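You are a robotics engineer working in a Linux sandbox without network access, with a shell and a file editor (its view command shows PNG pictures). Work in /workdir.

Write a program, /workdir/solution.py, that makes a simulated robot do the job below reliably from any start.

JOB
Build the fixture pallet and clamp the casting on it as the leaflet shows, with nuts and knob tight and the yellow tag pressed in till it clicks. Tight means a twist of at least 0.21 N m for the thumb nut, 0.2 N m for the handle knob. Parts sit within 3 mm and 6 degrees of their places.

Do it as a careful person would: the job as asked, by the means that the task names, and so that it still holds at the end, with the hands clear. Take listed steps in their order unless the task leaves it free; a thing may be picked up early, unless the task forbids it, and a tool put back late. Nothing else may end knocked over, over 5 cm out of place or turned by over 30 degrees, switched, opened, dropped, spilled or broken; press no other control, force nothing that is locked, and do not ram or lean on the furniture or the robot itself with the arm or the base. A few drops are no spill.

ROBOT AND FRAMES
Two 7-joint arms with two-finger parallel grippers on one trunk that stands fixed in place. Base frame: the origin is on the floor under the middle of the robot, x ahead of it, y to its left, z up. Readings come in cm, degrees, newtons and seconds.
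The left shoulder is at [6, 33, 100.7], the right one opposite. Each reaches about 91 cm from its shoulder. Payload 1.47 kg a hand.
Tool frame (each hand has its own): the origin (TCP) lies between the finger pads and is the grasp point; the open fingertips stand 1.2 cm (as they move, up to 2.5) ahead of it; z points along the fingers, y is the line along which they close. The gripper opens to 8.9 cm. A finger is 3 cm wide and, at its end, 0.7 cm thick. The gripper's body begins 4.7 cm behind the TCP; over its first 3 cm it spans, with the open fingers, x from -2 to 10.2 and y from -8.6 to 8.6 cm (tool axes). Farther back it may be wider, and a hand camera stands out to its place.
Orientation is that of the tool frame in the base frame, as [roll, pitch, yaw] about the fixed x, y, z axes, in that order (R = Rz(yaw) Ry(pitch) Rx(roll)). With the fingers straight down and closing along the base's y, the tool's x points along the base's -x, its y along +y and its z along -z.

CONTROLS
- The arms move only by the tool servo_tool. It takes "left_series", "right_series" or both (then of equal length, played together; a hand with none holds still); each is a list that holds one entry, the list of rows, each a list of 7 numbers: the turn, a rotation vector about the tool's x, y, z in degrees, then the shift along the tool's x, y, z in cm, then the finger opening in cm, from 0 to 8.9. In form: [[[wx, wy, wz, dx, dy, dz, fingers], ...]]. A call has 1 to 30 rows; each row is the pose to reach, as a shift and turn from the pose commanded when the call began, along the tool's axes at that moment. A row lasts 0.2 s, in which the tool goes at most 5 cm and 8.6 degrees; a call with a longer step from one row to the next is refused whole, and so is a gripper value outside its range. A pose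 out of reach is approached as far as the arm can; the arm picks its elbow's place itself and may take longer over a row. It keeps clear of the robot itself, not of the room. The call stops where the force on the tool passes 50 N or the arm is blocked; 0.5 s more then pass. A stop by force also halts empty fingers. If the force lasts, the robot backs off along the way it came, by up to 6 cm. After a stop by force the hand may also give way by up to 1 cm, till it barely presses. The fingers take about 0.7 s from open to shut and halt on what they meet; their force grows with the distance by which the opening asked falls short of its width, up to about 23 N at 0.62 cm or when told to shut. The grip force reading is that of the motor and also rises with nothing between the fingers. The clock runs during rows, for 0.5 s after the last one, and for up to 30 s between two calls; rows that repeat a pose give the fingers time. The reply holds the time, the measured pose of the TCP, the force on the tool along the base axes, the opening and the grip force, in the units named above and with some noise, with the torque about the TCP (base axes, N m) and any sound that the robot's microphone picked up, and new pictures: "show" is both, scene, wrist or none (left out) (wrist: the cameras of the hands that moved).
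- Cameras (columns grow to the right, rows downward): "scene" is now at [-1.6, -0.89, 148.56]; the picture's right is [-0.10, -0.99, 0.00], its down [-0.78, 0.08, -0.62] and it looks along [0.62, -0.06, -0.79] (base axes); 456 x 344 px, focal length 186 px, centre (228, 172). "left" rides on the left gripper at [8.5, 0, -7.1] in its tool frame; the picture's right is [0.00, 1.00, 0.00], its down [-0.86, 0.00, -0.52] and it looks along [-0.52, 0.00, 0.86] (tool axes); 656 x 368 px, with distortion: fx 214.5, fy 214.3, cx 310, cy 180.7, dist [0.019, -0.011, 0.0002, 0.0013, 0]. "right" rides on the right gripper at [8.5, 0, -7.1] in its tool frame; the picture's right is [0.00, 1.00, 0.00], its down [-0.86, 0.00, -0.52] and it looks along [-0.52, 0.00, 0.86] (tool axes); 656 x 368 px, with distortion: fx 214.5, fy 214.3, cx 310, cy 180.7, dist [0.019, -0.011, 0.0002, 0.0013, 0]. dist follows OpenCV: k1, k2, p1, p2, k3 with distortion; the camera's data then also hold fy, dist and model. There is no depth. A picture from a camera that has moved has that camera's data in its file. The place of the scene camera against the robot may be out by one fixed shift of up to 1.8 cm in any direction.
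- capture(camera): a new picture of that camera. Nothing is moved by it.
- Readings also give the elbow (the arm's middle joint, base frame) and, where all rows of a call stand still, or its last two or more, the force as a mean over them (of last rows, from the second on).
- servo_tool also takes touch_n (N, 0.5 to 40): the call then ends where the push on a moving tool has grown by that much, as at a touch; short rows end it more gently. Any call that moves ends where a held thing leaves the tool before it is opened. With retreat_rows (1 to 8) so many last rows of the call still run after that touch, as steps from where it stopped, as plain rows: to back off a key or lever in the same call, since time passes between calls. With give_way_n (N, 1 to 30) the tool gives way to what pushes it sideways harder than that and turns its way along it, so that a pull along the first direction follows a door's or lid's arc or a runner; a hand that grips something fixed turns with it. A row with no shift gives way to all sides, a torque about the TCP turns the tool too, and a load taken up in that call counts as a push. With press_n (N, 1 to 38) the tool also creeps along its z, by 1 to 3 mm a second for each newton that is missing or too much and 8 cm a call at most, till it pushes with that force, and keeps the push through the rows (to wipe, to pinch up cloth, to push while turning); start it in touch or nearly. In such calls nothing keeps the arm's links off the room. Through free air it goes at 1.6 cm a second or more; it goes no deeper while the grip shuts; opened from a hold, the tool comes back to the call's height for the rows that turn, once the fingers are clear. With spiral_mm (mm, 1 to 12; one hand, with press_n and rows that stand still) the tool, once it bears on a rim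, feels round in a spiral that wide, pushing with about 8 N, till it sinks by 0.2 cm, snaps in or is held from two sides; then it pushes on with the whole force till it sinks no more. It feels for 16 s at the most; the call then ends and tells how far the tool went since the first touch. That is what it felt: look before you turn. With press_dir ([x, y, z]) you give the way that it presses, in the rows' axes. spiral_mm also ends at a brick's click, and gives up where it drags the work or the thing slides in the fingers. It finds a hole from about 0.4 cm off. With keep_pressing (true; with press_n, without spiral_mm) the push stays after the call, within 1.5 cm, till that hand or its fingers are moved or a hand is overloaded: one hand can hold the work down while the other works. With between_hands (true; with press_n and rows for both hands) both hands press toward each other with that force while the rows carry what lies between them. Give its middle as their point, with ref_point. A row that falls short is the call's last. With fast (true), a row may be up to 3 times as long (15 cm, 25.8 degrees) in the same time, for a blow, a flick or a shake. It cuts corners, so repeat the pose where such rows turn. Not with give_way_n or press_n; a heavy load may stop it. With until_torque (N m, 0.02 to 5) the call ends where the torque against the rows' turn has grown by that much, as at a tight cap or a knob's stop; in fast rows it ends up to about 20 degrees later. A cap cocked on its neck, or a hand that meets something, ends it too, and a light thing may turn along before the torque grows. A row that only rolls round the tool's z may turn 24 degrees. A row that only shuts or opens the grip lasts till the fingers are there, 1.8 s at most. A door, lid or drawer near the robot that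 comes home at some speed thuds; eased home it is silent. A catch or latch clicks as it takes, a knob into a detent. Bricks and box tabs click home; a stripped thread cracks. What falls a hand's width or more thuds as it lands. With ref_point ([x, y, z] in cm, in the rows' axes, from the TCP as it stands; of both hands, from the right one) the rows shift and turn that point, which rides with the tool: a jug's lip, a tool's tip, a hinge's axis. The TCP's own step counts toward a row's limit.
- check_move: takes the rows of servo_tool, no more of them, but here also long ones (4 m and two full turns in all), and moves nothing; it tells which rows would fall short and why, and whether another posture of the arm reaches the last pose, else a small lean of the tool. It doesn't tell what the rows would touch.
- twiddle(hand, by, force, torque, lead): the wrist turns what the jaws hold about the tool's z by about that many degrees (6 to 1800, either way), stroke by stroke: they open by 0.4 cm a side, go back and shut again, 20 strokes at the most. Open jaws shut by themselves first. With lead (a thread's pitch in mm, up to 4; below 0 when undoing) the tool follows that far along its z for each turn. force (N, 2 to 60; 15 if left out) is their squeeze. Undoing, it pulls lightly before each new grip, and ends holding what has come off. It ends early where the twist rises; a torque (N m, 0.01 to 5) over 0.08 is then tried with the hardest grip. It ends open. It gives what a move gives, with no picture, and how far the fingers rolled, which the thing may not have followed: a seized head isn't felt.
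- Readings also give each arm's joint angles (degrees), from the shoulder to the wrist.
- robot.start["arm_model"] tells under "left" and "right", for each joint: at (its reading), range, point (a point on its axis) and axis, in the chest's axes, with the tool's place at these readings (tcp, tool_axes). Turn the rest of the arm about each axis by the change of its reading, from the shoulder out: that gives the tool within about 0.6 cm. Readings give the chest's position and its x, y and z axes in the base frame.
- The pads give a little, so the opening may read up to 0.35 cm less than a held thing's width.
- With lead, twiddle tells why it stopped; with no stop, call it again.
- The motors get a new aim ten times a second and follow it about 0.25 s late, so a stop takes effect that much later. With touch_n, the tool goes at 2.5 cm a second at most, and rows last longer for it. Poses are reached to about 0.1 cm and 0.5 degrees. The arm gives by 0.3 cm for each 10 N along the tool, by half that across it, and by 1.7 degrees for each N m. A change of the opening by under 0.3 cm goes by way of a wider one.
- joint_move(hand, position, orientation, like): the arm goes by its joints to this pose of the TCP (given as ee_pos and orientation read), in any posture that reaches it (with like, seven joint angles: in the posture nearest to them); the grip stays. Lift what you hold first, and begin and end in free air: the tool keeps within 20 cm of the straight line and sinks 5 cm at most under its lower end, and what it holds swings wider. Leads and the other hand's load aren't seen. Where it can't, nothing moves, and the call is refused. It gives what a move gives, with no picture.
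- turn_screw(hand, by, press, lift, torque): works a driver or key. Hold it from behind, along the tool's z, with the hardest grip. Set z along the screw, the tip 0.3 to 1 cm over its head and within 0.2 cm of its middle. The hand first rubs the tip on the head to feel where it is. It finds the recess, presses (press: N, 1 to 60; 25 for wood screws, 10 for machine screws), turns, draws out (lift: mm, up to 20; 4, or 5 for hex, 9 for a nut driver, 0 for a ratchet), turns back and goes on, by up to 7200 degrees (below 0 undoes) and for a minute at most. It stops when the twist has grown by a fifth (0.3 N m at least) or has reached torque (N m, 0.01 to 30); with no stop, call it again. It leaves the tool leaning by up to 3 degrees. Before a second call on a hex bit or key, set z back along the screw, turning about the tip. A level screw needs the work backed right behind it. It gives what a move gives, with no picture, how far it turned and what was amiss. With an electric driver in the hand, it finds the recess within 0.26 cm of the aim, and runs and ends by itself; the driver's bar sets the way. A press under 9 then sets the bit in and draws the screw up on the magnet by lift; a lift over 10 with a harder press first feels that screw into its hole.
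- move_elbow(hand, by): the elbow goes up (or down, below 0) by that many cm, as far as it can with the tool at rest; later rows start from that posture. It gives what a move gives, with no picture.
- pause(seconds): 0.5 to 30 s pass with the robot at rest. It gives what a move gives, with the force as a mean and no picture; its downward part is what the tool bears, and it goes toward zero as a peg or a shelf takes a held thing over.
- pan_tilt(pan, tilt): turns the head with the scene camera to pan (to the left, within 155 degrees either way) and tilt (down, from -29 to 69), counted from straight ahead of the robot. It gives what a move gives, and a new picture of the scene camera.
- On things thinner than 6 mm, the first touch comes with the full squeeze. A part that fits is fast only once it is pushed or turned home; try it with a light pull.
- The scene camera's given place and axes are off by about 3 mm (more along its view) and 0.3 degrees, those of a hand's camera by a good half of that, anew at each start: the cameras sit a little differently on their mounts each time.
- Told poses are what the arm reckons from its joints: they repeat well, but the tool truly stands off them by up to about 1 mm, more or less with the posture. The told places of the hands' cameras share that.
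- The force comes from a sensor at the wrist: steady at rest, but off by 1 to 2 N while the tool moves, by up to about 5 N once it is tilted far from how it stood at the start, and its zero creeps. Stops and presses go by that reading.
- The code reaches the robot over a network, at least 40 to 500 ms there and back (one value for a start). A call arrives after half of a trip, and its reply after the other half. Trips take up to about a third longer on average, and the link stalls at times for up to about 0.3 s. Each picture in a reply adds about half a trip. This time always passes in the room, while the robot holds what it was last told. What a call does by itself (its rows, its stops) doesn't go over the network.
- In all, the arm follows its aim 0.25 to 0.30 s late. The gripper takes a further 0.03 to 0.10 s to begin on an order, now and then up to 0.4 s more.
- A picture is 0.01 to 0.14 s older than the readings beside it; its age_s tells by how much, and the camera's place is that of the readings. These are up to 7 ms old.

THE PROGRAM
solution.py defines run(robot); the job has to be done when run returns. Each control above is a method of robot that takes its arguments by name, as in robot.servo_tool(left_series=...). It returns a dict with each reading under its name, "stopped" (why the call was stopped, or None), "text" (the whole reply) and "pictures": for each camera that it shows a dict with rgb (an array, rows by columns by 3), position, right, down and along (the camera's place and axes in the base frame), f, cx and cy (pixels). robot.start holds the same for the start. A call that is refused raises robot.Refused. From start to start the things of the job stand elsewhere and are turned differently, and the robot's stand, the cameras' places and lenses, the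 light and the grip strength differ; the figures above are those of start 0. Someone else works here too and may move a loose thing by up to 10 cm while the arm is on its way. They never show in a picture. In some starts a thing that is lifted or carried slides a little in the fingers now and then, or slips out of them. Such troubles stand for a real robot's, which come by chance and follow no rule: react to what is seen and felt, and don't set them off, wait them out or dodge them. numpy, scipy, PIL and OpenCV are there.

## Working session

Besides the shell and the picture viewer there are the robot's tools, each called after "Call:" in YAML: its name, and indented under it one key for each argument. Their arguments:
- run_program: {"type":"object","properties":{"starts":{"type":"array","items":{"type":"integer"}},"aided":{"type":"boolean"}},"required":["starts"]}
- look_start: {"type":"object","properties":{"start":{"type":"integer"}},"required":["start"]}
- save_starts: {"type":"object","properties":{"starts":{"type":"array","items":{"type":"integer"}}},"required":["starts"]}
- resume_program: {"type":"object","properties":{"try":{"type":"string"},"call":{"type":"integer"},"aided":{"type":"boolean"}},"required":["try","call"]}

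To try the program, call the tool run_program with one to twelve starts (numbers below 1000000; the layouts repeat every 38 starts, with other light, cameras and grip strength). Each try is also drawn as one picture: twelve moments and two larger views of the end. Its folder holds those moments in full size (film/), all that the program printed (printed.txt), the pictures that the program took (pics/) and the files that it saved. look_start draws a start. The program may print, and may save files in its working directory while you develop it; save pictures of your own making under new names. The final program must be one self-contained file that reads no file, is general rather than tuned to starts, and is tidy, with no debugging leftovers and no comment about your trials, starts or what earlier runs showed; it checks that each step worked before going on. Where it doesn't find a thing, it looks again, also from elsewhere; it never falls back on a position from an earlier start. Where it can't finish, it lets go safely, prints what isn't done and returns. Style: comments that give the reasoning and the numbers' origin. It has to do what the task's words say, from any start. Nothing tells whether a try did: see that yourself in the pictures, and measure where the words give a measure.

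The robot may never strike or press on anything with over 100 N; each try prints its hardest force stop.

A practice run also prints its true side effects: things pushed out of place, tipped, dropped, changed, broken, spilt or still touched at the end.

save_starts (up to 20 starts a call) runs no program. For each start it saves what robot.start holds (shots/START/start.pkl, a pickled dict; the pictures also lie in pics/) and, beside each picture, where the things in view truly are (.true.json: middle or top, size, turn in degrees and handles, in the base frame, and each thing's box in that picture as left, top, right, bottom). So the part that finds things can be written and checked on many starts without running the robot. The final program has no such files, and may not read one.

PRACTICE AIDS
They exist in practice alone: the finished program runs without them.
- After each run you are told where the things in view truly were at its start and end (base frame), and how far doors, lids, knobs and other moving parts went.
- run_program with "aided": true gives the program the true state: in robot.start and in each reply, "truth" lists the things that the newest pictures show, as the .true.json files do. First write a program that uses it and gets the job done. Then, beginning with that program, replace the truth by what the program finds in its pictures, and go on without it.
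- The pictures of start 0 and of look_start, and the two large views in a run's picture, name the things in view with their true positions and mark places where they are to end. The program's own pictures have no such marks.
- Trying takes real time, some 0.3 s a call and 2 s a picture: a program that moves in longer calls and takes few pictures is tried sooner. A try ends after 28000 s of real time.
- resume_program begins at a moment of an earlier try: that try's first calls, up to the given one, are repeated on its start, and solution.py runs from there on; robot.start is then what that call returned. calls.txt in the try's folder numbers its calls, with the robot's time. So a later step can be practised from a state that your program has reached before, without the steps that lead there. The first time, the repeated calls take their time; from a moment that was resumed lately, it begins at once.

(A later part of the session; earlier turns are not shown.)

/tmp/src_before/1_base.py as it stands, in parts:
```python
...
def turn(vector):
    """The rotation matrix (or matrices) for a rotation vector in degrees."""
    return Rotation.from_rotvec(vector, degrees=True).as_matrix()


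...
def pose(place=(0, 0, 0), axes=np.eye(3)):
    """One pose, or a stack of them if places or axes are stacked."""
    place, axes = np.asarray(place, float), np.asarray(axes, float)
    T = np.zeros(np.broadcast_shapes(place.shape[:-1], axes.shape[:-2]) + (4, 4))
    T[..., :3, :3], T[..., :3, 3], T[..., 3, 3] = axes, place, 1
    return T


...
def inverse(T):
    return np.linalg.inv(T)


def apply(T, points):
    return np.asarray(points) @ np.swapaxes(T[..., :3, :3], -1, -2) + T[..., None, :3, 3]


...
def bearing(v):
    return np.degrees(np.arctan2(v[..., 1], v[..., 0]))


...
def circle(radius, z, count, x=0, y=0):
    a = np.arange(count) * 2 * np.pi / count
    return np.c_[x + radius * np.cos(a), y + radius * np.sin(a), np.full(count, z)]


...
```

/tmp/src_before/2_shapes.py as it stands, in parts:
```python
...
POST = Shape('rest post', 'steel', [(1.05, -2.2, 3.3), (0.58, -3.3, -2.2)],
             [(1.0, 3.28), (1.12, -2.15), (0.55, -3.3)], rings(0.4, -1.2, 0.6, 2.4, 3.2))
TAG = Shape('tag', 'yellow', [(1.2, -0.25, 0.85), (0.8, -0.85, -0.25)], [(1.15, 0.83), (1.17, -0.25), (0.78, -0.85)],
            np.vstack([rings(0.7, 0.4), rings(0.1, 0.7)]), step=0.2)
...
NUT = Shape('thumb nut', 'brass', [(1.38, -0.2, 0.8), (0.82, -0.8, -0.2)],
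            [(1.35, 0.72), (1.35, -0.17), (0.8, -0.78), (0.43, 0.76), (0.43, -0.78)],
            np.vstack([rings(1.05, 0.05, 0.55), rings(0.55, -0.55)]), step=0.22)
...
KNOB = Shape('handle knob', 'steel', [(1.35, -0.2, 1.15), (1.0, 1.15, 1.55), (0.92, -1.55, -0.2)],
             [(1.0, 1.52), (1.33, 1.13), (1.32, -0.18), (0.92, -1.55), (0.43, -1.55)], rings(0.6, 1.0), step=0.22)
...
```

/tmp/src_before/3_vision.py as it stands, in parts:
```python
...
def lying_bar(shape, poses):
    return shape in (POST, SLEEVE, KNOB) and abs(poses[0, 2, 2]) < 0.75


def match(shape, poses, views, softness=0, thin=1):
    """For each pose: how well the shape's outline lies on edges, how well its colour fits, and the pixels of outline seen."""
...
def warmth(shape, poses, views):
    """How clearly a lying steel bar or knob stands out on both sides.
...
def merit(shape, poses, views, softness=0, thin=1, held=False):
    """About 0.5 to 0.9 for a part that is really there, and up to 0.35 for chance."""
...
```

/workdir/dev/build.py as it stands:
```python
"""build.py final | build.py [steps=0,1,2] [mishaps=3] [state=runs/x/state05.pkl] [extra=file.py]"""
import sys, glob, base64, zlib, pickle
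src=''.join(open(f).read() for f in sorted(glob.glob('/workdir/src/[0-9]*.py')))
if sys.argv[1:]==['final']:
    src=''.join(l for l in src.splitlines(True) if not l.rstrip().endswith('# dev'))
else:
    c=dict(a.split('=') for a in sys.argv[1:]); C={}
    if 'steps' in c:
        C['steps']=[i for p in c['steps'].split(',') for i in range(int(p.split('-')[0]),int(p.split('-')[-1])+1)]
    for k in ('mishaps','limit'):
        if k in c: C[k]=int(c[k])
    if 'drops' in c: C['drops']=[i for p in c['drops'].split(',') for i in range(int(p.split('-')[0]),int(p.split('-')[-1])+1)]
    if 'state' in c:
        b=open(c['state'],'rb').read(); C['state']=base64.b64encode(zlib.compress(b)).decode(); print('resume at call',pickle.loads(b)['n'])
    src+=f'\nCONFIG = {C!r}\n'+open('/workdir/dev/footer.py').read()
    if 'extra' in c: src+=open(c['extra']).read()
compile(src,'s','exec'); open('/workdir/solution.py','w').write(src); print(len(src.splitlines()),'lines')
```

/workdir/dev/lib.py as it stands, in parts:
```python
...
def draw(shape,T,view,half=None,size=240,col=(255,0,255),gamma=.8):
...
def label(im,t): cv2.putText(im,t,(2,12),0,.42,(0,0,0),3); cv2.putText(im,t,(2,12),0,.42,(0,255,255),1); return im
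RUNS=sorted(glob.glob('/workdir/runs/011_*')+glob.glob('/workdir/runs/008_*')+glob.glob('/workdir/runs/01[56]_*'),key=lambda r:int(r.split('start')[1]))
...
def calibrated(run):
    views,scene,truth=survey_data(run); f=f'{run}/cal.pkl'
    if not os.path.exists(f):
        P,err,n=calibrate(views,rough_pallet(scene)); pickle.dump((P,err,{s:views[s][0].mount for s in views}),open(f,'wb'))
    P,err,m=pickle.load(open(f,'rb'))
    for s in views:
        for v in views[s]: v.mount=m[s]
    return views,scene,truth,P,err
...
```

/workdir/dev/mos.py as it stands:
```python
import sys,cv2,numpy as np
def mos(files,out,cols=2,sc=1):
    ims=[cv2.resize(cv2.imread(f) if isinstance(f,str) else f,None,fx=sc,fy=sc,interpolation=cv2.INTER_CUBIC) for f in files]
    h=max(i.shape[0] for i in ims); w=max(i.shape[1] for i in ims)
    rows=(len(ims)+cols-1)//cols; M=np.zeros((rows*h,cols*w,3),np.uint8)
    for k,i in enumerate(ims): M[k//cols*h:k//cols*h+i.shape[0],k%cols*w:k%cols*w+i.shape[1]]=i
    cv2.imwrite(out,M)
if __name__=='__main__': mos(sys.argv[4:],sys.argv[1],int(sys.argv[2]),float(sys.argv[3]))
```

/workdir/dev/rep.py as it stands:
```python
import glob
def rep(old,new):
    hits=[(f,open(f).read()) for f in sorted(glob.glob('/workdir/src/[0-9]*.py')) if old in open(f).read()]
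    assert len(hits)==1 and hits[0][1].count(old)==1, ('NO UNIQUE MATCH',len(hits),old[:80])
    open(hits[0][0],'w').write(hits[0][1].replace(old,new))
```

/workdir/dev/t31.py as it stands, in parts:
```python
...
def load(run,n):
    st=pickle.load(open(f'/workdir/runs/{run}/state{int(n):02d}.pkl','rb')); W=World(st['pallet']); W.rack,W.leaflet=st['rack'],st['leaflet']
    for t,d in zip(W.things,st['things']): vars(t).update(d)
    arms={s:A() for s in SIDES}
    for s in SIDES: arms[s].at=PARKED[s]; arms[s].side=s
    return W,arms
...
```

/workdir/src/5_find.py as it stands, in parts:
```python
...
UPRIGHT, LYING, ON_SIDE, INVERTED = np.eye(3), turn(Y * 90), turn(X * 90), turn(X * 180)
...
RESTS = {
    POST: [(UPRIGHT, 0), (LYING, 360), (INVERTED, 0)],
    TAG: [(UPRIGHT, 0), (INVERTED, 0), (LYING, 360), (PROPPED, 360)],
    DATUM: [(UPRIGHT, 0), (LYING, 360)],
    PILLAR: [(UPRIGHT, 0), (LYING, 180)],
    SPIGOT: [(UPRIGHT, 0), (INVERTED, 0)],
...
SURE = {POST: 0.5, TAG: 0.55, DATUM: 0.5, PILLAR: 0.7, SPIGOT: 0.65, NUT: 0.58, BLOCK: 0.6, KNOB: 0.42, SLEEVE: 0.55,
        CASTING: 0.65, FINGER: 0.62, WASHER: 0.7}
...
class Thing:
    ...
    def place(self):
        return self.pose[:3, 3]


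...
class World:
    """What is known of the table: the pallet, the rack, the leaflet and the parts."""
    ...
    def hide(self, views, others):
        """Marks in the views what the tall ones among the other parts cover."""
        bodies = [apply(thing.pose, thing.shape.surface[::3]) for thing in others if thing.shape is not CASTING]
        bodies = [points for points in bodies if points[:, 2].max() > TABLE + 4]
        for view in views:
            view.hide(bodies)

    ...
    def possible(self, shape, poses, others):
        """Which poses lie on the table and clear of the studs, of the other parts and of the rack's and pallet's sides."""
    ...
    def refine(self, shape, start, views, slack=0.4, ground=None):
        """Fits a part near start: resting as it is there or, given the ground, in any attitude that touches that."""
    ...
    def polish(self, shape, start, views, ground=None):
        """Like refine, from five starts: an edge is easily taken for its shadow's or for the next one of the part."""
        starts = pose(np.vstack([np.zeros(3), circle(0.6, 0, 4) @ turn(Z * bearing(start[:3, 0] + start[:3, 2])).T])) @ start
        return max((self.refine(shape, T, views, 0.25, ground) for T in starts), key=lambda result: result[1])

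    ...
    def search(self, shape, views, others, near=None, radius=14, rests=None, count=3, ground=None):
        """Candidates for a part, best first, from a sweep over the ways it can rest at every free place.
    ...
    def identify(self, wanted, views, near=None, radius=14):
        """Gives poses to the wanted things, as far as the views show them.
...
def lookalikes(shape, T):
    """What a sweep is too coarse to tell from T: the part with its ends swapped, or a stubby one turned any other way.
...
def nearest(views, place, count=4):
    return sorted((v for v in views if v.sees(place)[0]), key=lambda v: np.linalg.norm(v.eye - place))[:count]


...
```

View /tmp/a.png

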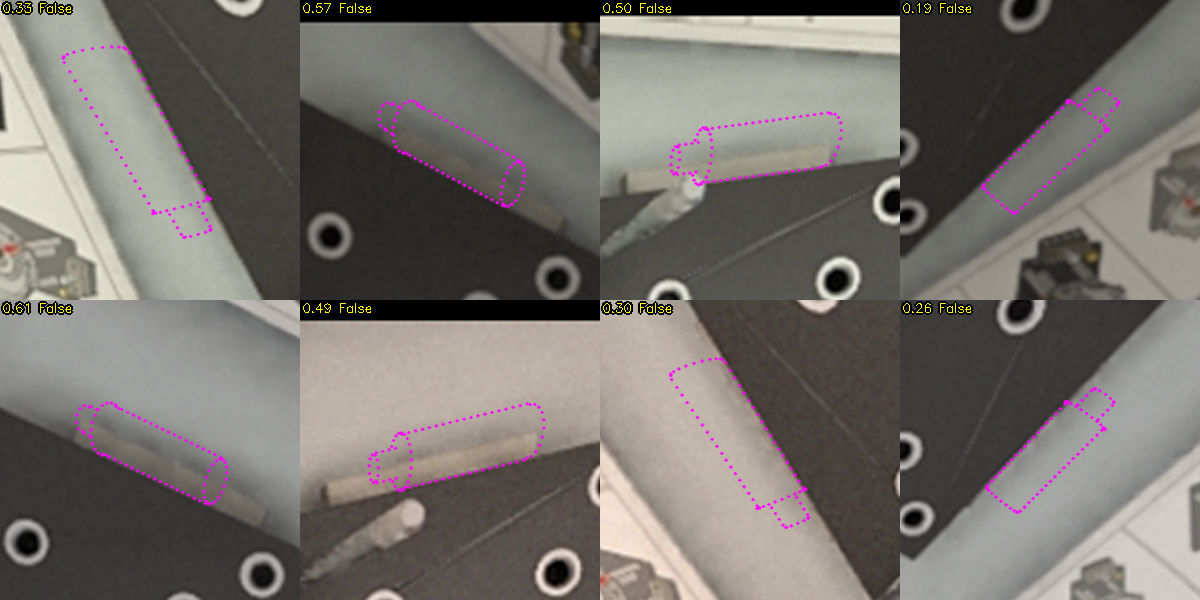

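```bash
cd /workdir/dev; cat > /tmp/e.py <<'E'
from rep import rep
rep('''        return doubt + 0.5 * max(''','''        x, y, _ = (inverse(self.pallet) @ T)[:3, 3]
        doubt += 0.25 * (lying_bar(shape, T[None]) and abs(x - 13.5) < 1.5 and abs(y) < 6)      # the base's tan end looks like one
        return doubt + 0.5 * max(''')
E
PYTHONPATH=. python /tmp/e.py; (time timeout 560 python t8.py 3 37 ) 2>&1 | tail -40; cat ../src/6_arm.py
```

```text
3 39s nger:59@23L  nut:43@90?
37 26s post:28?
   MISSED rest post [53.4, -40.8, 75.1] 91

real	0m40.517s
user	1m4.952s
sys	0m1.542s


# ---------------------------------------------------------------- the arms

SHOULDERS = {'left': np.array([6, 33, 100.7]), 'right': np.array([6, -33, 100.7])}
DOWN = np.diag([-1., 1., -1.])      # the tool pointing straight down
OPEN = 8.9
LAST_RESORT = 20    # the cost of a pose with the arm or the wrist almost straight, against about 1 for an awkward one
# Parked further in, the upper arm would have to pass through the vertical, where the shoulder joints wind up.
PARKED = {'left': pose((52, 62, 105), turn(Z * 180) @ DOWN), 'right': pose((52, -62, 105), turn(Z * 180) @ DOWN)}
RELAXED = [-32, 15, 0, 95, 0, 80, -32]      # about the joints there


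class Mishap(Exception):
    """Something went wrong that looking again and another try may mend."""


def posture(side, T):
    """For tool poses, with the elbow up: the wrist's distance from the shoulder, its bend and its roll.

    The lengths are those of robot.start['arm_model']: upper arm 35.1, forearm 29.8 (cranked by 12.7 degrees),
    and the tool 24.7 ahead of the wrist and 7.6 beside it.
    """
    z = T[..., :3, 2]
    flange = T[..., :3, 3] - 24.7 * z - SHOULDERS[side]
    beside = unit((flange + 20 * z) * (1, 1, 0))
    for _ in range(6):
        wrist = flange - 7.6 * beside
        distance = np.linalg.norm(wrist, axis=-1, keepdims=True)
        corner = np.arccos(np.clip((35.1 ** 2 + distance ** 2 - 29.8 ** 2) / (2 * 35.1 * distance), -1, 1))
        slope = np.arcsin(wrist[..., 2:] / distance) - corner - np.radians(12.7)
        forearm = unit(wrist * (1, 1, 0)) * np.cos(slope) + Z * np.sin(slope)
        beside = unit(forearm - np.sum(forearm * z, -1, keepdims=True) * z)
    # Where the wrist would have to bend backwards, the arm keeps it about straight and swings its elbow.
    forwards = unit(flange - np.sum(flange * z, -1, keepdims=True) * z)
    bent = np.sum(beside * forwards, -1) > 0
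    beside = np.where(bent[..., None], beside, forwards)
    return (np.linalg.norm(flange - 7.6 * beside, axis=-1), angle(forearm, z) * bent,
            bearing(np.einsum('...i,...ij->...j', beside, T[..., :3, :3])))


def strain(side, T, obstacles=None):
    """0 for easy tool poses, rising towards the stretched arm, the straight wrist and the roll's stops; inf beyond.

    Where the tool leans outwards, the wrist's joint may hang under its axis. It is 6.5 thick and must clear the obstacles.
    """
    distance, bend, roll = posture(side, T)
    behind = T[..., 0, 3] - 24.7 * T[..., 0, 2]      # how far the wrist stays from the trunk
    possible = (distance < 64) & (distance > 17) & (bend < 150) & (abs(roll) < 166) & (behind > 20)
    cost = 1.5 * ramp(distance, 58, 63) ** 2 + ramp(-bend, -38, -18) ** 2 + 0.5 * ramp(abs(roll), 130, 166) ** 2 \
        + ramp(-distance, -24, -17) + ramp(-behind, -26, -20) + LAST_RESORT * ((distance > 63) | (bend < 18))
    if obstacles:
        z = T[..., :3, 2]
        wrist = T[..., :3, 3] - 24.7 * z - 7.6 * unit(Z - z[..., 2:] * z)
        cost += LAST_RESORT * ((z[..., 2] > -0.9) & (bend < 60) & (wrist[..., 2] - 6.5 < obstacles.top(wrist, 6.4)))
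    return np.where(possible, cost, np.inf)


def reaching(side, place, lean, roll):
    """Tool axes that lean outwards from the shoulder; at a roll of 0 the camera is on the far side."""
    outwards = bearing(place - SHOULDERS[side])
    return turn(Z * outwards) @ turn(np.multiply.outer(lean, -Y)) @ turn(np.multiply.outer(np.add(roll, 180), Z)) @ DOWN


def raised(T, by):
    return pose(T[..., :3, 3] + np.multiply.outer(by, Z), T[..., :3, :3])


def difference(a, b):
    """The distance and the angle between poses."""
    cosine = (np.sum(a[..., :3, :3] * b[..., :3, :3], (-1, -2)) - 1) / 2
    return np.linalg.norm(a[..., :3, 3] - b[..., :3, 3], axis=-1), np.degrees(np.arccos(np.clip(cosine, -1, 1)))


def paced(waypoints, step=4.5, swing=8.0, ease=True):
    """One pose a row along the waypoints, at most step and swing apart; with ease it starts and ends slowly."""
    waypoints = np.array(waypoints)
    distance, turned = difference(waypoints[:-1], waypoints[1:])
    times = np.r_[0, np.cumsum(np.maximum(distance / step, turned / swing) + 1e-6)]
    shares = np.ones(int(np.ceil(times[-1] + (1.2 if ease and times[-1] > 0.4 else 0))))
    shares[[0, -1]] = 0.4 if ease else 1
    when = np.minimum(np.cumsum(shares) / shares.sum() * times[-1], times[-1])
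    places = np.transpose([np.interp(when, times, waypoints[:, i, 3]) for i in range(3)])
    return pose(places, Slerp(times, Rotation.from_matrix(waypoints[:, :3, :3]))(when).as_matrix())


def follow(paths, **options):
    """Moves arms together, each along its poses, in as few calls as the limits on rows allow."""
    length = max(map(len, paths.values()))
    paths = {arm: np.concatenate([path, path[[-1] * (length - len(path))]]) for arm, path in paths.items()}
    show, done = options.pop('show', 'none'), 0
    while done < length:
        rows = {arm: arm.rows(path[done:done + 30]) for arm, path in paths.items()}
        # Towards half a turn, rotation vectors run faster than the tool turns.
        steps = np.max([np.linalg.norm(np.diff(r[:, :3], axis=0), axis=1) for r in rows.values()], 0)
        count = 1 + np.argmax(np.r_[steps, 9] > 8.5)
        reply = next(iter(paths)).robot.servo_tool(
            **{arm.side + '_series': [r[:count].tolist()] for arm, r in rows.items()},
            show=show if done + count == length else 'none', **options)
        short = 'out of reach' in reply['text']
        for arm, path in paths.items():
            arm.read(reply)
            if not (reply['stopped'] or short):
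                arm.aim = path[done + count - 1]
            elif 'touch_n' in options or 'until_torque' in options:     # the aim stays on the way, as far as the tool got
                way = paced([arm.aim, *path[done:done + count]], 0.02, 0.3, False)
                arm.aim = way[np.dot((1, 0.03), difference(way, arm.at)).argmin()]
            else:
                arm.aim = arm.at
        if reply['stopped'] or short:
            break
        done += count
    return reply


class Arm:
    """at is the tool's measured pose and aim the pose last asked for; they differ where the tool bears on something."""

    def __init__(self, robot, side, sounds):
        self.robot, self.side, self.sounds = robot, side, sounds
        self.mount, self.error = np.eye(4), np.zeros(3)     # from the calibration
        self.opening = OPEN
        self.held = self.hold = self.width = None           # the thing in the hand, its pose in the tool frame, the gap
        self.read(robot.start)
        self.aim = self.at

    def read(self, reply):
        place, orientation, self.force, self.torque, self.gap, self.joints = (
            np.array(reply[f'{self.side}_{name}'], float)
            for name in ('ee_pos', 'orientation', 'force', 'torque', 'finger_gap', 'joint angles'))
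        self.at = pose(place - self.error, Rotation.from_euler('xyz', orientation, degrees=True).as_matrix())
        self.roll = self.joints[6] if self.side == 'left' else -self.joints[6]
        self.reply = reply
        self.sounds += re.findall('snap|pop', ' '.join(re.findall('^heard.*', reply['text'], re.MULTILINE)))

    def rows(self, poses):
        local = inverse(self.aim) @ poses
        return np.c_[turn_of(local[:, :3, :3]), local[:, :3, 3], np.full(len(poses), self.opening)]

    def view(self):
        """The picture of the last reply, or a new one."""
        pictures = self.reply.get('pictures') or {}
        picture = pictures.get(self.side) or self.robot.capture(camera=self.side)['pictures'][self.side]
        view = View(picture, self.mount, float(self.gap))
        view.told[:3, 3] -= self.error
        return view

    def way_to(self, goal):
        """Poses about 2 cm apart from here to goal, turning the way round that the wrist's stops allow."""
        ends = np.array([self.at, goal])
        leans = align(-Z, ends[:, :3, 2])
        yaws = bearing((turn(-leans) @ ends[:, :3, :3] @ DOWN)[:, :, 0])
        swept = np.diff(bearing(ends[:, :3, 3] - SHOULDERS[self.side]))[0] + posture(self.side, goal)[2] - self.roll
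        yaws[1] = yaws[0] + swept + wrap(yaws[1] - yaws[0] - swept)
        t = np.linspace(0, 1, 2 + int(max(difference(*ends)[0] / 2, abs(yaws[1] - yaws[0]) / 6, difference(*ends)[1] / 4)))
        mix = np.c_[1 - t, t]
        return pose(mix @ ends[:, :3, 3], turn(mix @ leans) @ turn(np.outer(mix @ yaws, Z)) @ DOWN)

    def line(self, goal, step=3.0, swing=8.0, **options):
        """Straight to goal, starting from the pose last asked for. Tells whether it was stopped."""
        return bool(follow({self: paced([self.aim, goal], step, swing, 'touch_n' not in options)}, **options)['stopped'])

    def settle(self, goal):
        """In free air: brings the measured pose to goal. The servo scatters by 0.06 cm, so finer tries gain nothing."""
        for within in (0.05, 0.14, 0.2):
            distance, turned = difference(self.at, goal)
            self.aim = self.at
            if distance < within and turned < 7 * within:
                return
            if self.line(goal, 1.5, 4.0):
                raise Mishap(f'the {self.side} hand met something')
        if difference(self.at, goal)[0] > 0.25:
            raise Mishap(f'the {self.side} arm does not get there')

    def grip(self, opening, **options):
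        self.opening = opening
        follow({self: np.array([self.aim])}, **options)

    def lower(self, height, force=5, rim=-np.inf):
        """Lowers the tool to that height or till it bears on something; returns how far above the height it stays.

        A stop comes 0.25 s late, so it goes slowly at the end and about the height of a rim that it may meet.
        The moving sensor gives false touches, and a chamfer first feels like a stop. So it goes on, from where it
        was pushed aside to, for as long as it gains depth.
        """
        for tries in range(8):
            before, heights = self.at[2, 3], [self.aim[2, 3]]
            while len(heights) < 2 or heights[-1] > height:
                step = min(0.5, max(0.25, heights[-1] - height - 0.4), max(0.12, abs(heights[-1] - rim) - 0.35))
                heights.append(max(heights[-1] - step, height - 0.08))
            place = (self.at if tries else self.aim)[:2, 3]
            stopped = follow({self: pose([(*place, z) for z in heights[1:]], self.aim[:3, :3])}, touch_n=force)['stopped']
            if not stopped or self.at[2, 3] < height + 0.1 or before - self.at[2, 3] < 0.06:
                break
        return self.at[2, 3] - height

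    def feel_round(self):
        """Presses down in a spiral. Tells whether the held part found its hole or stud, or was already held by it."""
        reply = follow({self: np.array([self.aim] * 2)}, press_n=6, spiral_mm=3, press_dir=(-self.aim[2, :3]).tolist())
        self.aim = self.at
        return 'it sank and bears again' in reply['text']

    def twist(self, middle):
        """The torque on the tool about the vertical through middle, in N m."""
        return self.torque[2] + np.cross((self.at[:3, 3] - middle) / 100, self.force)[2]

    def relax(self):
        """From the parked pose, back to the relaxed posture; it stays as it is if no way there is found.

        The arm picks its elbow's place itself, and over many moves the shoulder's joints wind up against each other.
        """
        for _ in range(3):
            if max(abs(self.joints - RELAXED)) > 50:
                with contextlib.suppress(self.robot.Refused):
                    self.read(self.robot.joint_move(hand=self.side, position=PARKED[self.side][:3, 3].tolist(),
                                                    orientation=[180, 0, 0], like=RELAXED))
                    self.aim = self.at
                    note('unwound', self.side, self.joints)  # dev

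    def swivel(self, middle, degrees, sink=0.0, pace=24.0, **options):
        """Turns the tool clockwise about the vertical through middle. Returns how far it got, and whether it was stopped."""
        start = self.aim
        if angle(start[:3, 2], -Z) < 0.7 and np.linalg.norm((start[:3, 3] - middle)[:2]) < 0.02 and not sink:
            # Rows that only roll may be three times as long as others.
            angles, roll = np.linspace(0, degrees, 1 + int(np.ceil(abs(degrees) / pace)))[1:], self.roll
            rows = [[0, 0, float(a), 0, 0, 0, self.opening] for a in angles]
            self.read(self.robot.servo_tool(**{self.side + '_series': [rows]}, **options))
            turned = roll - self.roll if self.reply['stopped'] else degrees
            self.aim = start @ spin(Z, turned)
        else:
            shares = np.linspace(0, 1, 1 + int(np.ceil(abs(degrees) / min(pace, 8))))[1:]
            path = pose(middle - np.outer(shares, sink * Z)) @ spin(Z, -degrees * shares) @ pose(-middle) @ start
            follow({self: path}, **options)
            turned = degrees * shares[difference(path, self.aim)[1].argmin()]
        return turned, bool(self.reply['stopped'])
```

```bash
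cd /workdir/dev; cat > q.py <<'E'
from lib import *
ims=[]
run=[r for r in RUNS if r.endswith('start37')][0]
views,scene,truth,P,err=calibrated(run); V=views['left']+views['right']
W=World(P); W.rack,W.leaflet=pickle.load(open(run+'/fix.pkl','rb'))
for th,(n,T,m,l) in zip(W.things,pickle.load(open(run+'/found.pkl','rb'))): th.pose,th.merit,th.leaning=T,m,l
print([(t.shape.name,t.place) for t in W.things if np.linalg.norm(t.place[:2]-(53.4,-40.8))<12]); print(W.things[3].place)
tr=[x for x in truth if x['name']=='rest post' and x['tilt']>50][0]; print(tr, apply(inverse(W.rack),[tr['centre']]))
others=[t for t in W.things if t is not W.things[3]]
W.hide(V,others)
best=max((W.refine(POST,pose((53.3,-40.85,75.05),turn(Z*y)@LYING),V) for y in range(0,360,15)),key=lambda r:r[1]); print(best, W.possible(POST,best[0][None],others))
T=best[0]
ims+=[label(draw(POST,T,v,half=60,size=300),f'{merit(POST,T[None],[v])[0]:.2f} {warmth(POST,T[None],[v])[0]:.2f}') for v in nearest(V,T[:3,3],4)]
ims+=[label(draw(POST,T,v,half=60,size=300,col=None),'') for v in nearest(V,T[:3,3],4)]
mos(ims,'/tmp/a.png',4)
print([(t.place,round(t.merit,2)) for t in W.search(POST,V,others,rests=RESTS[POST][1:2],count=6)])
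E
python q.py
```

```text
[('thumb nut', array([ 56.3 , -43.16,  74.8 ])), ('clamp sleeve', array([ 61.12, -33.97,  80.05])), ('clamp finger', array([ 62.71, -40.92,  74.5 ]))]
[47.86 -8.92 77.3 ]
{'name': 'rest post', 'centre': [53.4, -40.8, 75.1], 'size': [2.3, 2.3, 6.6], 'yaw': -3.0, 'tilt': 91, 'foot_top_z': [73.7, 76.5]} [[  4.28 -17.32   0.29]]
(array([[  0.  ,   1.  ,   0.02,  53.85],
       [ -0.  ,   0.02,  -1.  , -40.83],
       [ -1.  ,   0.  ,   0.  ,  75.05],
       [  0.  ,   0.  ,   0.  ,   1.  ]]), np.float64(0.3971396674848252)) [ True]
[(array([ 53.85, -40.83,  75.05]), np.float64(0.4)), (array([66.73,  4.17, 76.85]), np.float64(0.1)), (array([66.69,  5.9 , 76.85]), np.float64(0.1)), (array([66.74,  7.86, 76.85]), np.float64(0.1)), (array([66.73,  7.87, 76.85]), np.float64(0.1)), (array([66.76,  7.77, 76.85]), np.float64(0.08))]
```

View /tmp/a.png

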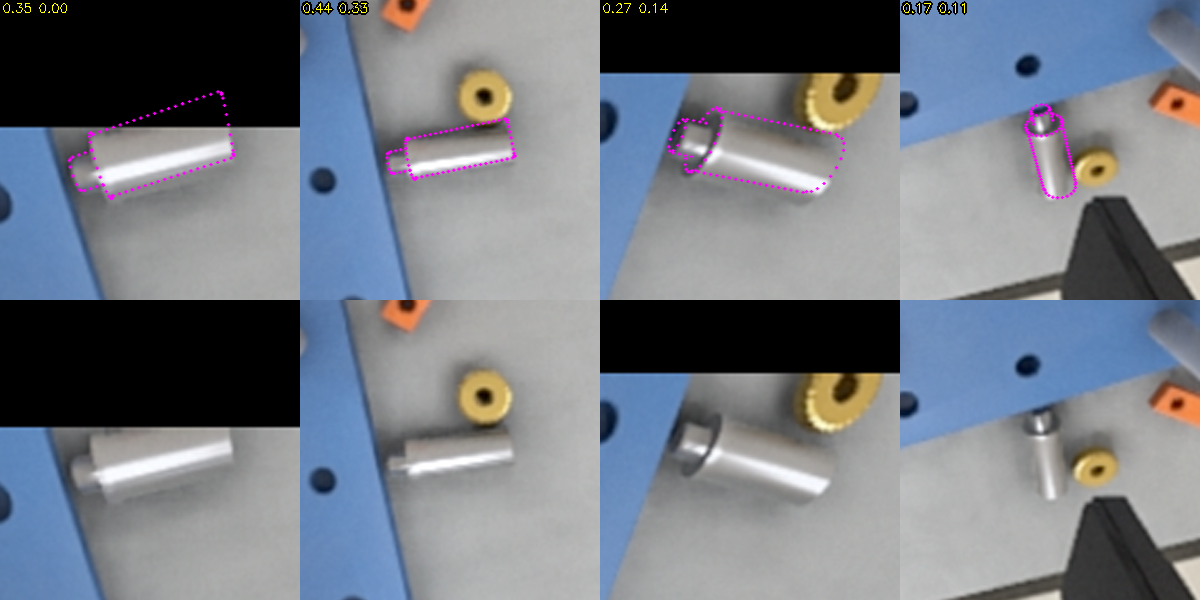

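```bash
cd /workdir/dev; cat > q.py <<'E'
from lib import *
run=[r for r in RUNS if r.endswith('start37')][0]
views,scene,truth,P,err=calibrated(run); V=views['left']+views['right']
W=World(P); W.rack,W.leaflet=pickle.load(open(run+'/fix.pkl','rb'))
for th,(n,T,m,l) in zip(W.things,pickle.load(open(run+'/found.pkl','rb'))): th.pose,th.merit,th.leaning=T,m,l
for k in range(3):
    W.identify([W.things[3]],V); print(W.things[3].place,W.things[3].merit,W.things[3].leaning)
W.things[3].pose=None
W.hide(V,W.others())
for dx in np.arange(-.3,.8,.1):
    T=pose((53.3+dx,-40.83,75.05),turn(Z*-88.8)@LYING)[None]
    print(round(dx,1), merit(POST,T,nearest(V,T[0,:3,3])), match(POST,T,nearest(V,T[0,:3,3]))[:2], warmth(POST,T,nearest(V,T[0,:3,3])))
E
python q.py
```

```text
[47.86 -8.92 77.3 ] 0.28015450205140846 False
[ 31.06 -12.58  77.3 ] 0.27982588141497977 False
[48.19 -8.9  77.3 ] 0.28041864932661786 False
-0.3 [-0.] (array([0.17]), array([1.])) [0.01]
-0.2 [0.08] (array([0.2]), array([1.])) [0.1]
-0.1 [0.15] (array([0.23]), array([1.])) [0.19]
0.0 [0.19] (array([0.22]), array([1.])) [0.28]
0.1 [0.2] (array([0.2]), array([1.])) [0.34]
0.2 [0.19] (array([0.23]), array([1.])) [0.28]
0.3 [0.23] (array([0.28]), array([1.])) [0.25]
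0.4 [0.3] (array([0.36]), array([1.])) [0.24]
0.5 [0.39] (array([0.45]), array([1.])) [0.23]
0.6 [0.36] (array([0.43]), array([1.])) [0.21]
0.7 [0.24] (array([0.29]), array([1.])) [0.23]
```

```bash
cd /workdir/dev; cat > /tmp/e.py <<'E'
from rep import rep
rep('''            for _ in range(count):
                if len(poses):
                    thing = Thing(shape, *self.refine(shape, poses[0], views, ground=ground))
                    if (period == 360 or shape in (NUT, TAG, KNOB)) and thing.merit > 0.2:
                        for T in lookalikes(shape, thing.pose):
                            thing = max(thing, Thing(shape, *self.refine(shape, T, views, ground=ground)), key=lambda t: t.merit)
                    if 0.25 < thing.merit < SURE[shape] + 0.1:
                        thing = max(thing, Thing(shape, *self.polish(shape, thing.pose, views, ground)), key=lambda t: t.merit)
                    thing.leaning = bool(ground)
                    thing.merit -= 0.15 * (shape is POST and axes is INVERTED)      # a fall hardly ever ends so
                    if self.possible(shape, thing.pose[None], others)[0]:
                        found.append(thing)
                    poses = poses[np.linalg.norm(poses[:, :2, 3] - poses[0, :2, 3], axis=1) > 1.5]
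        for thing in found:
            thing.merit -= self.doubt(shape, thing.pose, views)
        return sorted(found, key=lambda thing: -thing.merit)
''','''            left = count
            while len(poses) and left > 0:
                thing = Thing(shape, *self.work_out(shape, poses[0], views, ground, period == 360))
                doubt = self.doubt(shape, thing.pose, views)
                thing.merit -= doubt + 0.15 * (shape is POST and axes is INVERTED)      # a fall hardly ever ends so
                thing.leaning = bool(ground)
                possible = self.possible(shape, thing.pose[None], others)[0]
                found += [thing] if possible else []
                left -= 1 if possible and doubt < 0.1 else 0.25
                poses = poses[np.linalg.norm(poses[:, :2, 3] - poses[0, :2, 3], axis=1) > 1.5]
        return sorted(found, key=lambda thing: -thing.merit)
''')
rep('''    def polish(self, shape, start, views, ground=None):
        """Like refine, from five starts: an edge is easily taken for its shadow's or for the next one of the part."""
        starts = pose(np.vstack([np.zeros(3), circle(0.6, 0, 4) @ turn(Z * bearing(start[:3, 0] + start[:3, 2])).T])) @ start
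        return max((self.refine(shape, T, views, 0.25, ground) for T in starts), key=lambda result: result[1])
''','''    def work_out(self, shape, start, views, ground, has_ends):
        """Like refine, from more starts if there is some hope: a part is easily seen the wrong way round, and an edge
        taken for its shadow's or for the next one of the part.
        """
        def best_of(starts, slack):
            return max([(T, score)] + [self.refine(shape, other, views, slack, ground) for other in starts], key=lambda r: r[1])

        T, score = self.refine(shape, start, views, ground=ground)
        if (has_ends or shape in (NUT, TAG, KNOB)) and score > 0.2:
            T, score = best_of(lookalikes(shape, T), 0.4)
        if 0.25 < score < SURE[shape] + 0.1:
            T, score = best_of(pose(np.vstack([np.zeros(3), circle(0.6, 0, 4) @ turn(Z * bearing(T[:3, 0] + T[:3, 2])).T])) @ T, 0.25)
        return T, score
''')
E
PYTHONPATH=. python /tmp/e.py; grep -n "polish" ../src/*.py; (time timeout 560 python t8.py 3 37 24 21 ) 2>&1 | tail -40; cat ../src/7_plan.py
```

```text
3 37s nger:59@23L  nut:43@90?
21 47s knob:44@90? post:55@90
24 25s llar:73@90 post:55@90
37 33s post:39@90

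real	1m22.091s
user	2m20.844s
sys	0m2.304s


# ---------------------------------------------------------------- ways to hold and move a part

RIM = spin(Z, 18) @ pose((9.55, 0, 0)) @ spin(Z, -90)      # the casting's wall midway between two lugs, y pointing out
# Where the pads may press: a frame whose y is the closing line, the width there, the stretch along its z, and
# what a hold off the middle costs.
HANDLES = {
    POST: [(pose(), 2.1, -1.7, 3.3)],
    TAG: [(pose(), 2.4, -0.25, 0.85)],
    DATUM: [(pose(), 1.8, -1.6, -0.1)],
    PILLAR: [(pose(), 3.55, -2.3, 2.3)],
    SPIGOT: [(pose(), 3.4, 0.25, 1.45), (pose(), 7.9, -1.45, -0.3)],
    NUT: [(pose(), 2.75, -0.2, 0.8)],
    BLOCK: [(pose(), 4.8, -1.1, 1.1)],
    KNOB: [(pose(), 2.7, -0.2, 1.15)],
    SLEEVE: [(pose(), 1.8, -4.45, 4.45)],
    FINGER: [(spin(Z, a), 1.8, -0.5, 0.5) for a in (0, 180)]
    + [(spin(Z, a) @ pose((x, 0, 0)), 4.8, -0.5, 0.5, 2 * abs(x)) for a in (90, 270) for x in (-0.6, 0, 0.6)],
    WASHER: [(pose(), 2.3, -0.25, 0.25)],
}
# A part that has rolled against something can often still be taken by its two ends.
ENDS = {shape: [(spin(X, 90), shape.high - shape.low, -radius, radius, 0.5)]
        for shape, radius in ((POST, 0.58), (TAG, 0.8), (DATUM, 0.56), (PILLAR, 1.5), (NUT, 0.8), (KNOB, 0.9))}
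REVERSIBLE = (PILLAR, SLEEVE, WASHER, FINGER, BLOCK)       # the same either way up
SAGGING = RIM @ spin(X, -5) @ inverse(RIM)      # the casting hangs down by about 5 degrees from a grip on its wall
SLANT = 0.8         # the casting's wall is that much thinner than the room it takes between the open pads
CLEARANCE = 0.35    # between each open pad and the part, at the least; twice that where there is room
SLIDE = 3.5         # how far a part may slide down between the pads and still be held
HOP = 2.5           # what it costs to put a part down and grip it anew, against a cost of about 1 for an awkward pose
SIDES = list(SHOULDERS)


@functools.cache
def hand_points(width, opening, step=2.6):
    """Points on the hand as it closes from opening to width: on the pads' edges, and step apart on the rest."""
    boxes = np.array([gripper_boxes(opening), gripper_boxes(width)])
    boxes = np.stack([boxes[:, :, 0].min(0), boxes[:, :, 1].max(0)], 1)
    pads = [p[(np.isclose(p, low) | np.isclose(p, high)).sum(1) > 1]
            for low, high in boxes[[0, 1, 2, 5, 6, 7]] for p in [box_points(low, high, 0.8)]]
    rest = [box_points(low, high, step * (1.3 if high[2] < -14 else 1)) for low, high in boxes[[3, 4, *range(8, len(boxes))]]]
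    return [np.vstack(points).astype(np.float32) for points in (pads, rest)]


@functools.cache
def grips(shape):
    """All useful tool poses in the part's frame, with the width gripped and a cost that falls as the hold gets firmer.

    The tool may be pitched about the closing line, and the pads may sit off the middle to get by a neighbour.
    """
    if shape is CASTING:    # it prises the pads apart unless they slant like its wall and reach down to its floor
        tips = RIM @ pose((0, -0.6, -1.15)) @ spin(X, -8) @ spin(Z, [0, 180]) @ pose(axes=DOWN)
        return tips @ pose(-fingertip(1.2) * Z), np.full(2, 1.2 + SLANT), np.zeros(2)
    poses, widths, costs = [], [], []
    for frame, width, low, high, *extra in HANDLES[shape] + ENDS.get(shape, []):
        tip, half = fingertip(width), (high - low) / 2
        pitches = [0] if frame[2, 1] else np.arange(-90, 91, 15) if shape in REVERSIBLE else np.arange(-180, 180, 15)
        asides = np.arange(-3, 4) * 0.6 if half > 2 else np.arange(-2, 3) * 0.5
        pitch, aside, depth = grid(pitches, asides, np.arange(min(0.1, 1.5 - half), max(1.4, half), 0.3 if half > 1 else 0.2)).T
        T = pose(Z * (low + half), turn(np.outer(pitch, Y)) @ DOWN) @ pose(np.c_[aside, 0 * aside, depth - tip])
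        x, _, z = np.moveaxis(apply(inverse(T), np.outer(span(low, high, 0.05), Z)), -1, 0)
        inward = np.minimum.reduce([tip - z, 4.3 - tip + z, 1.6 - abs(x), 0.7 * (1.2 + tip - z - abs(x))])
        touching, safely = ((inward > margin).mean(1) * 2 * half for margin in (0.05, 0.4))
        T = frame @ T
        free = ~shape.holds(apply(T, np.vstack(hand_points(width + 0.5, width + 0.5))), 0.1).any(1)
        good = (touching >= min(1.3 * half, 1.6) - 0.05) & free
        poses += list(T[good])
        widths += [width] * good.sum()
        firmness = np.minimum((touching + safely) / 2 / min(2 * half, 3.4), 1)
        costs += list((2.4 * (1 - firmness) ** 1.5 + 0.35 * abs(aside) + sum(extra))[good])
    return np.array(poses), np.array(widths), np.array(costs)


def variants(shape, T):
    """The poses in which the part looks the same as at T. For a tilted round part one of them has its y level."""
    if shape.round:
        level = np.cross(Z, T[:3, 2]) if abs(T[2, 2]) < 0.9999 else np.cross(T[:3, 2], X)
        T = pose(T[:3, 3], np.transpose([np.cross(unit(level), T[:3, 2]), unit(level), T[:3, 2]]))
    poses = T @ spin(Z, np.arange(0, 360, 15 if shape.round else RESTS[shape][0][1]))
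    return np.concatenate([poses, poses @ spin(X, 180)]) if shape in REVERSIBLE else poses


class Obstacles:
    """A height map. What clears it at a pose also clears it all the way straight up."""

    def __init__(self, heights):
        self.heights, self.widened = heights, {}

    def top(self, points, width):
        """The highest thing within width of each point."""
        if width not in self.widened:
            disc = cv2.getStructuringElement(cv2.MORPH_ELLIPSE, (2 * round(width / CELL) + 1,) * 2)
            self.widened[width] = cv2.dilate(self.heights, disc).ravel()
        i, j = (points[..., 0] / CELL + 0.5).astype(np.int32), (points[..., 1] / CELL + 100 / CELL + 0.5).astype(np.int32)
        return self.widened[width].take(i * self.heights.shape[1] + j, mode='clip')

    def room(self, tools, points, width):
        points = apply(tools.astype(np.float32), points)
        return (points[..., 2] - self.top(points, width)).min(-1)

    def cost(self, tools, width):
        """0 where the hand has room to spare, more where it is tight, inf where it would touch."""
        cost = np.zeros(len(tools))
        pads, coarse = hand_points(width, width + 2 * CLEARANCE)
        fine = hand_points(width, width + 2 * CLEARANCE, 1.3)[1]
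        # The room asked for sideways also bridges the gaps between the points.
        for few, spare, many, beside, below in ((pads, 0.8, pads, 0.2, 0.12), (coarse, 2.0, fine, 0.6, 0.4)):
            for chunk in np.array_split(np.flatnonzero(np.isfinite(cost)), len(cost) // 1000 + 1):
                tight = chunk[self.room(tools[chunk], few, spare) < below + 0.08]
                cost[tight] += np.where(self.room(tools[tight], few, beside) < below, np.inf, 0.4)
                tight = tight[np.isfinite(cost[tight])] if many is not few else tight[:0]
                cost[tight[self.room(tools[tight], many, beside) < below]] = np.inf
        return cost

    def admit(self, tool, width, opening):
        pads, rest = hand_points(width, opening, 1.3)
        return self.room(tool[None], pads, 0.2)[0] > 0.12 and self.room(tool[None], rest, 0.6)[0] > 0.4

    def lifts(self, tools, opening, load=None, least=9):
        """By how much each pose has to rise for the hand and its load to travel freely.

        That is 2 cm clear all round, and of anything least high: a standing sleeve may have been moved unseen.
        """
        points = apply(tools, np.vstack(hand_points(opening, opening)))
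        if load is not None:
            points = np.concatenate([points, apply(tools, load) - (SLIDE - 2) * Z], 1)
        return np.maximum(np.maximum(self.top(points, 2.4), TABLE + least) + 2 - points[..., 2], 0).max(-1)


def handling(shape, poses, obstacles, lift, usable=True):
    """What it costs [arm, pose, grip] to have the hand on a part at each of the poses, and lift higher up."""
    holds, widths, _ = grips(shape)
    upright, askew = -poses[:, 2, :3] @ holds[:, :3, 2].T, abs(poses[:, 2, :3] @ holds[:, :3, 1].T)
    # The hand comes straight down with a finger on either side, so the closing line has to be about level.
    p, g = np.nonzero((upright > np.cos(np.radians(62))) & (askew < 0.36) & usable)
    tools = poses[p] @ holds[g]
    cost = np.array([np.maximum(strain(side, tools, obstacles), strain(side, raised(tools, lift))) for side in SIDES])
    cost += 0.7 * (angle(tools[:, :3, 2], -Z) / 45) ** 1.5 + 3 * askew[p, g]
    for width in set(widths):
        some = np.flatnonzero(np.isfinite(cost).any(0) & (widths[g] == width))
        cost[:, some] += obstacles.cost(tools[some], width)
    table = np.full((2, len(poses), len(holds)), np.inf, np.float32)
    table[:, p, g] = cost
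    return table


def room_to_turn(table):
    """For a table over a round part's variants: through how many of them each hold can go on clockwise."""
    free = table < LAST_RESORT
    return np.cumprod([np.roll(free, k, 1) for k in range(table.shape[1])], 0).sum(0) - 1


def touching(points, obstacles, arms, most=45):
    """The best way to have the shut fingertips on the points, one after another: its cost, the arm and the first pose."""
    leans = np.vstack([np.zeros(3)] + [circle(lean, 0, 8) for lean in range(15, most + 1, 15)])
    axes = (turn(leans)[:, None] @ turn(np.outer(np.arange(0, 360, 30), Z)) @ DOWN).reshape(-1, 3, 3)
    corners = apply(pose(axes=axes), grid((-1.2, 1.2), (-0.7, 0.7), [fingertip(0)]))
    lowest = corners[..., 2:] < corners[..., 2:].min(1, keepdims=True) + 0.1
    tools = pose(points[:, None] - (corners * lowest).sum(1) / lowest.sum(1), axes)
    cost = np.mean([obstacles.cost(T, 0) + np.array([strain(side, T, obstacles) for side in SIDES]) for T in tools], 0) \
        + angle(axes[:, :, 2], -Z) / 30 + [np.dot((1 / 100, 1 / 300), difference(tools[0], arms[side].at)) for side in SIDES]
    k, i = np.unravel_index(cost.argmin(), cost.shape)
    return cost.min(), arms[SIDES[k]], tools[0, i]


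class Plan:
    """One pick and place: which hand takes which thing how, and where it puts it."""

    def __init__(self, cost, thing, side, start, grip, goal, final):
        holds, widths, _ = grips(thing.shape)
        self.cost, self.thing, self.side, self.goal, self.final = cost, thing, side, goal, final
        self.grasp, self.hold, self.width = start @ holds[grip], inverse(holds[grip]), widths[grip]


class Planner:
    """Finds the cheapest way to bring a part to its step's seat, if need be by way of free spots where it is gripped anew.

    Without a step, the part only has to get out of the way.
    """

    def __init__(self, world, arms, shape, step=None):
        self.world, self.arms, self.shape, self.step = world, arms, shape, step
        self.holds, _, self.grip_costs = grips(shape)

    def at_start(self, thing, without=(), also=()):
        starts = variants(self.shape, thing.pose)
        table = handling(self.shape, starts, Obstacles(self.world.heights([thing, *without], also)), 12)
        for k, side in enumerate(SIDES):    # other things being equal, the hand stays as it is
            p, g = np.nonzero(np.isfinite(table[k]))
            distance, turned = difference(starts[p] @ self.holds[g], self.arms[side].at)
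            table[k, p, g] += 0.3 * ramp(turned, 0, 60) + turned / 900 + distance / 300
        return starts, table + self.grip_costs

    def at_goal(self, without):
        step = self.step
        goals = variants(self.shape, raised(self.world.pallet @ step.seat, step.drop))
        # The casting is level only if the hand leans by as much as it sags.
        sag = SAGGING if self.shape is CASTING else np.eye(4)
        table = handling(self.shape, goals @ sag, Obstacles(self.world.heights(without)), step.lift)
        if step.screwed:     # the thread has to catch before the fingers can let go
            room = room_to_turn(table)
            table += np.where(room < 4, np.inf, 1.5 * np.maximum(1 - room / 16, 0))
        return goals, table

    def direct(self, thing, starts, table, goals, at_goal):
        # A part that was found leaning may sit askew in the fingers, so it had better be laid down once.
        total = table + at_goal.min(1, keepdims=True) + 2 * HOP * (thing.leaning and not thing.moved)
        k, p, g = np.unravel_index(total.argmin(), total.shape)
        return Plan(total.min(), thing, SIDES[k], starts[p], g, goals[at_goal[k, :, g].argmin()], True)

    def any_grip(self, thing):
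        starts, table = self.at_start(thing)
        k, p, g = np.unravel_index(table.argmin(), table.shape)
        return Plan(table.min(), thing, SIDES[k], starts[p], g, None, False)

    def spots(self, thing, count=7):
        """Free level places for the part, spread out, that are easy for both arms."""
        world, obstacles = self.world, Obstacles(self.world.heights([thing]))
        places = apply(world.pallet, grid(span(-22, 15, 1.5), span(-50, 50, 1.5), [0]))
        places[:, 2] = world.floor(places)
        size = round(self.shape.radius + 0.8, 1)
        rims = places[:, None] + circle(size, 0, 8)
        good = world.on_table(places, size + 2) & (places[:, 2] < PLATE - 1) & (np.ptp(world.floor(rims), axis=1) < 0.1)
        good &= obstacles.top(places, size) < places[:, 2] + 0.1
        if world.rack is not None:
            good &= np.linalg.norm(places[:, None, :2] - world.on_rack(RACK_HOLES)[:, :2], axis=2).min(1) > size + 0.5
        if self.step is None:       # it will stay for a while, so not where the hands have work
            for busy, radius in [(world.on_pallet((-4, 0, 0)), 22)] + ([] if thing.pose is None else [(thing.place, 10)]):
                good &= np.linalg.norm((places - busy)[:, :2], axis=1) > radius
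        places = places[good]
        away = np.array([np.linalg.norm((places - shoulder)[:, :2], axis=1) for shoulder in SHOULDERS.values()])
        cost = ramp(away.max(0), 60, 90) * 3 + ramp(-away.min(0), -36, -24)
        cost += sum(0.4 * (obstacles.top(places, width) > places[:, 2] + rise) for width, rise in ((4, 0.5), (4, 2), (6, 2)))
        chosen = []
        while len(chosen) < count and np.isfinite(cost).any():
            chosen.append(places[cost.argmin()])
            cost[np.linalg.norm(places - chosen[-1], axis=1) < 7] = np.inf
        return chosen, obstacles

    def roundabout(self, thing, starts, table, to_go, thorough=False):
        """The first move of the best way with up to two stops. to_go is the cost [arm, grip] at the seat."""
        shape, grip_costs = self.shape, self.grip_costs
        spots, obstacles = self.spots(thing)
        tilted = (abs(thing.pose[2, 2]) if shape in REVERSIBLE else thing.pose[2, 2]) < 0.8
        rests = [turn(Z * yaw) @ axes for axes, period in RESTS[shape] for yaw in range(0, period or 1, 45)
                 if axes is UPRIGHT or abs(axes[2, 2]) % 1 < 0.01 and (tilted or shape in (POST, DATUM, SLEEVE))]
        # When a nut or the tag is turned by a right angle, a corner of the pads gets to the table a little before it.
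        laid, stood = {NUT: 0.55, TAG: 0.75}.get(shape, 0) * (thing.pose[2, 2] < -0.8), 0.3 * (shape is TAG and thing.pose[2, 2] < 0.3)
        heights = [(laid if abs(axes[2, 2]) < 0.1 else stood) - (shape.surface @ axes.T)[:, 2].min() for axes in rests]
        stops = [variants(shape, pose(spot + height * Z, axes)) for spot in spots for axes, height in zip(rests, heights)]
        if not stops or not np.isfinite(table).any():
            return Plan(np.inf, thing, SIDES[0], starts[0], 0, None, False)
        # To save time, the firmer ones of the grips are tried first: of those at the start, at the seat and in between.
        usable = (grip_costs <= np.median(grip_costs) + 0.3) | thorough
        for costs in table.min((0, 1)), to_go.min(0) + grip_costs:
            good = np.flatnonzero(costs < costs.min() + 5)
            usable[good[np.argsort(grip_costs[good])[:150]]] = True
        at_stops = handling(shape, np.concatenate(stops), obstacles, 12, usable).reshape(2, len(stops), len(starts), -1)
        best = at_stops.min(2)
        # Standing on a thin stem is shaky.
        extra = HOP + np.array([1.5 * (shape in (POST, DATUM) and stop[0, 2, 2] > 0.9) for stop in stops])
        values = extra + (best + (to_go + grip_costs)[:, None]).min((0, 2)) if self.step else extra
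        onward = (best + values[:, None]).min(1)
        values = np.minimum(values, extra + (best + (onward + grip_costs)[:, None]).min((0, 2)))
        onward = best + values[:, None]
        total = table + onward.min(1, keepdims=True)
        if total.min() > LAST_RESORT and not thorough:
            return self.roundabout(thing, starts, table, to_go, True)
        k, p, g = np.unravel_index(total.argmin(), total.shape)
        stop = onward[k, :, g].argmin()
        return Plan(total.min(), thing, SIDES[k], starts[p], g, stops[stop][at_stops[k, stop, :, g].argmin()], False)

    def best(self, things):
        starts = [(thing, *self.at_start(thing)) for thing in things]
        plans, to_go = [], np.zeros((2, len(self.holds)))
        if self.step:
            goals, at_goal = self.at_goal(things if len(things) == 1 else ())
            plans, to_go = [self.direct(*start, goals, at_goal) for start in starts], at_goal.min(1)
        if min([plan.cost for plan in plans] + [np.inf]) > HOP + 2:
            plans += [self.roundabout(*start, to_go) for start in starts]
        return min(plans, key=lambda plan: plan.cost)

    def in_the_way(self, things):
        """The loose neighbours that make the things hard to grip, the worst first."""
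        blame = []
        for thing in things:
            near = [other for other in self.world.others(thing) if not other.placed and other.shape is not CASTING
                    and np.linalg.norm(other.place - thing.place) < 25]

            def cost(without):
                return min(self.at_start(thing, without)[1].min(), 2 * LAST_RESORT)

            now, freed = cost([]), cost(near)
            if freed < now - HOP:
                # What is gained if it goes, and what is lost if it is the only one that stays.
                blame += [(now - cost([other]) + cost(set(near) - {other}) - freed, other) for other in near]
        return [other for gain, other in sorted(blame, key=lambda pair: -pair[0]) if gain > HOP]

    def nudges(self, thing):
        """Ways to make a thing fit to be gripped with the shut fingertips: a low one is slid with them on its top,
        and the block is pushed over if it stands on its side.

        Each is a cost, the thing, the arm, the tool's first pose, the shift, and the force to press down with.
        """
        world, obstacles = self.world, Obstacles(self.world.heights([thing]))
        inside, floor = apply(thing.pose, self.shape.inside), world.floor(thing.place, self.shape)
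        top = apply(thing.pose, self.shape.surface)[:, 2].max()
        if self.shape is BLOCK and top > floor + 4.5 and abs(thing.pose[2, 2]) < 0.3:
            for way in np.outer((1, -1), unit(thing.pose[:3, 2] * (1, 1, 0))):
                point, there = np.r_[thing.place[:2], top - 0.9] - 3.2 * way, thing.place + 3.5 * way
                cost, arm, tool = touching(np.linspace(point, point + 4 * way, 3), obstacles, self.arms, 15)
                cost += 2 * (obstacles.top(there, 3) > floor + 0.1) + 10 * (not world.on_table(there, 5))
                yield cost, thing, arm, tool, 4 * way, 0
        for shift in np.vstack([circle(length, 0, 16) for length in (3, 6, 9)]) if top < floor + 3.7 else []:
            # What it lies against may seem to overlap it, so the first bit of the way isn't checked.
            way, there = inside + np.linspace(1.2 * unit(shift), shift, 12)[:, None], Thing(self.shape, pose(shift) @ thing.pose)
            if (obstacles.top(way, 0) < way[..., 2]).all() and world.on_table(there.place, 3) and world.floor(there.place) == floor:
                point = np.r_[thing.place[:2], min(top, 2 * thing.place[2] - floor)] + 0.4 * unit(shift)
                cost, arm, tool = touching(np.linspace(point, point + shift, 3), obstacles, self.arms)
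                if np.isfinite(cost):
                    after = min(self.at_start(there, [thing])[1].min(), LAST_RESORT + np.hypot(*there.place[:2]) / 3)
                    yield cost + after + np.linalg.norm(shift) / 10, thing, arm, tool, shift, 4
```

```bash
cd /workdir; python dev/build.py mishaps=12 limit=4200
```

```text
2439 lines
```

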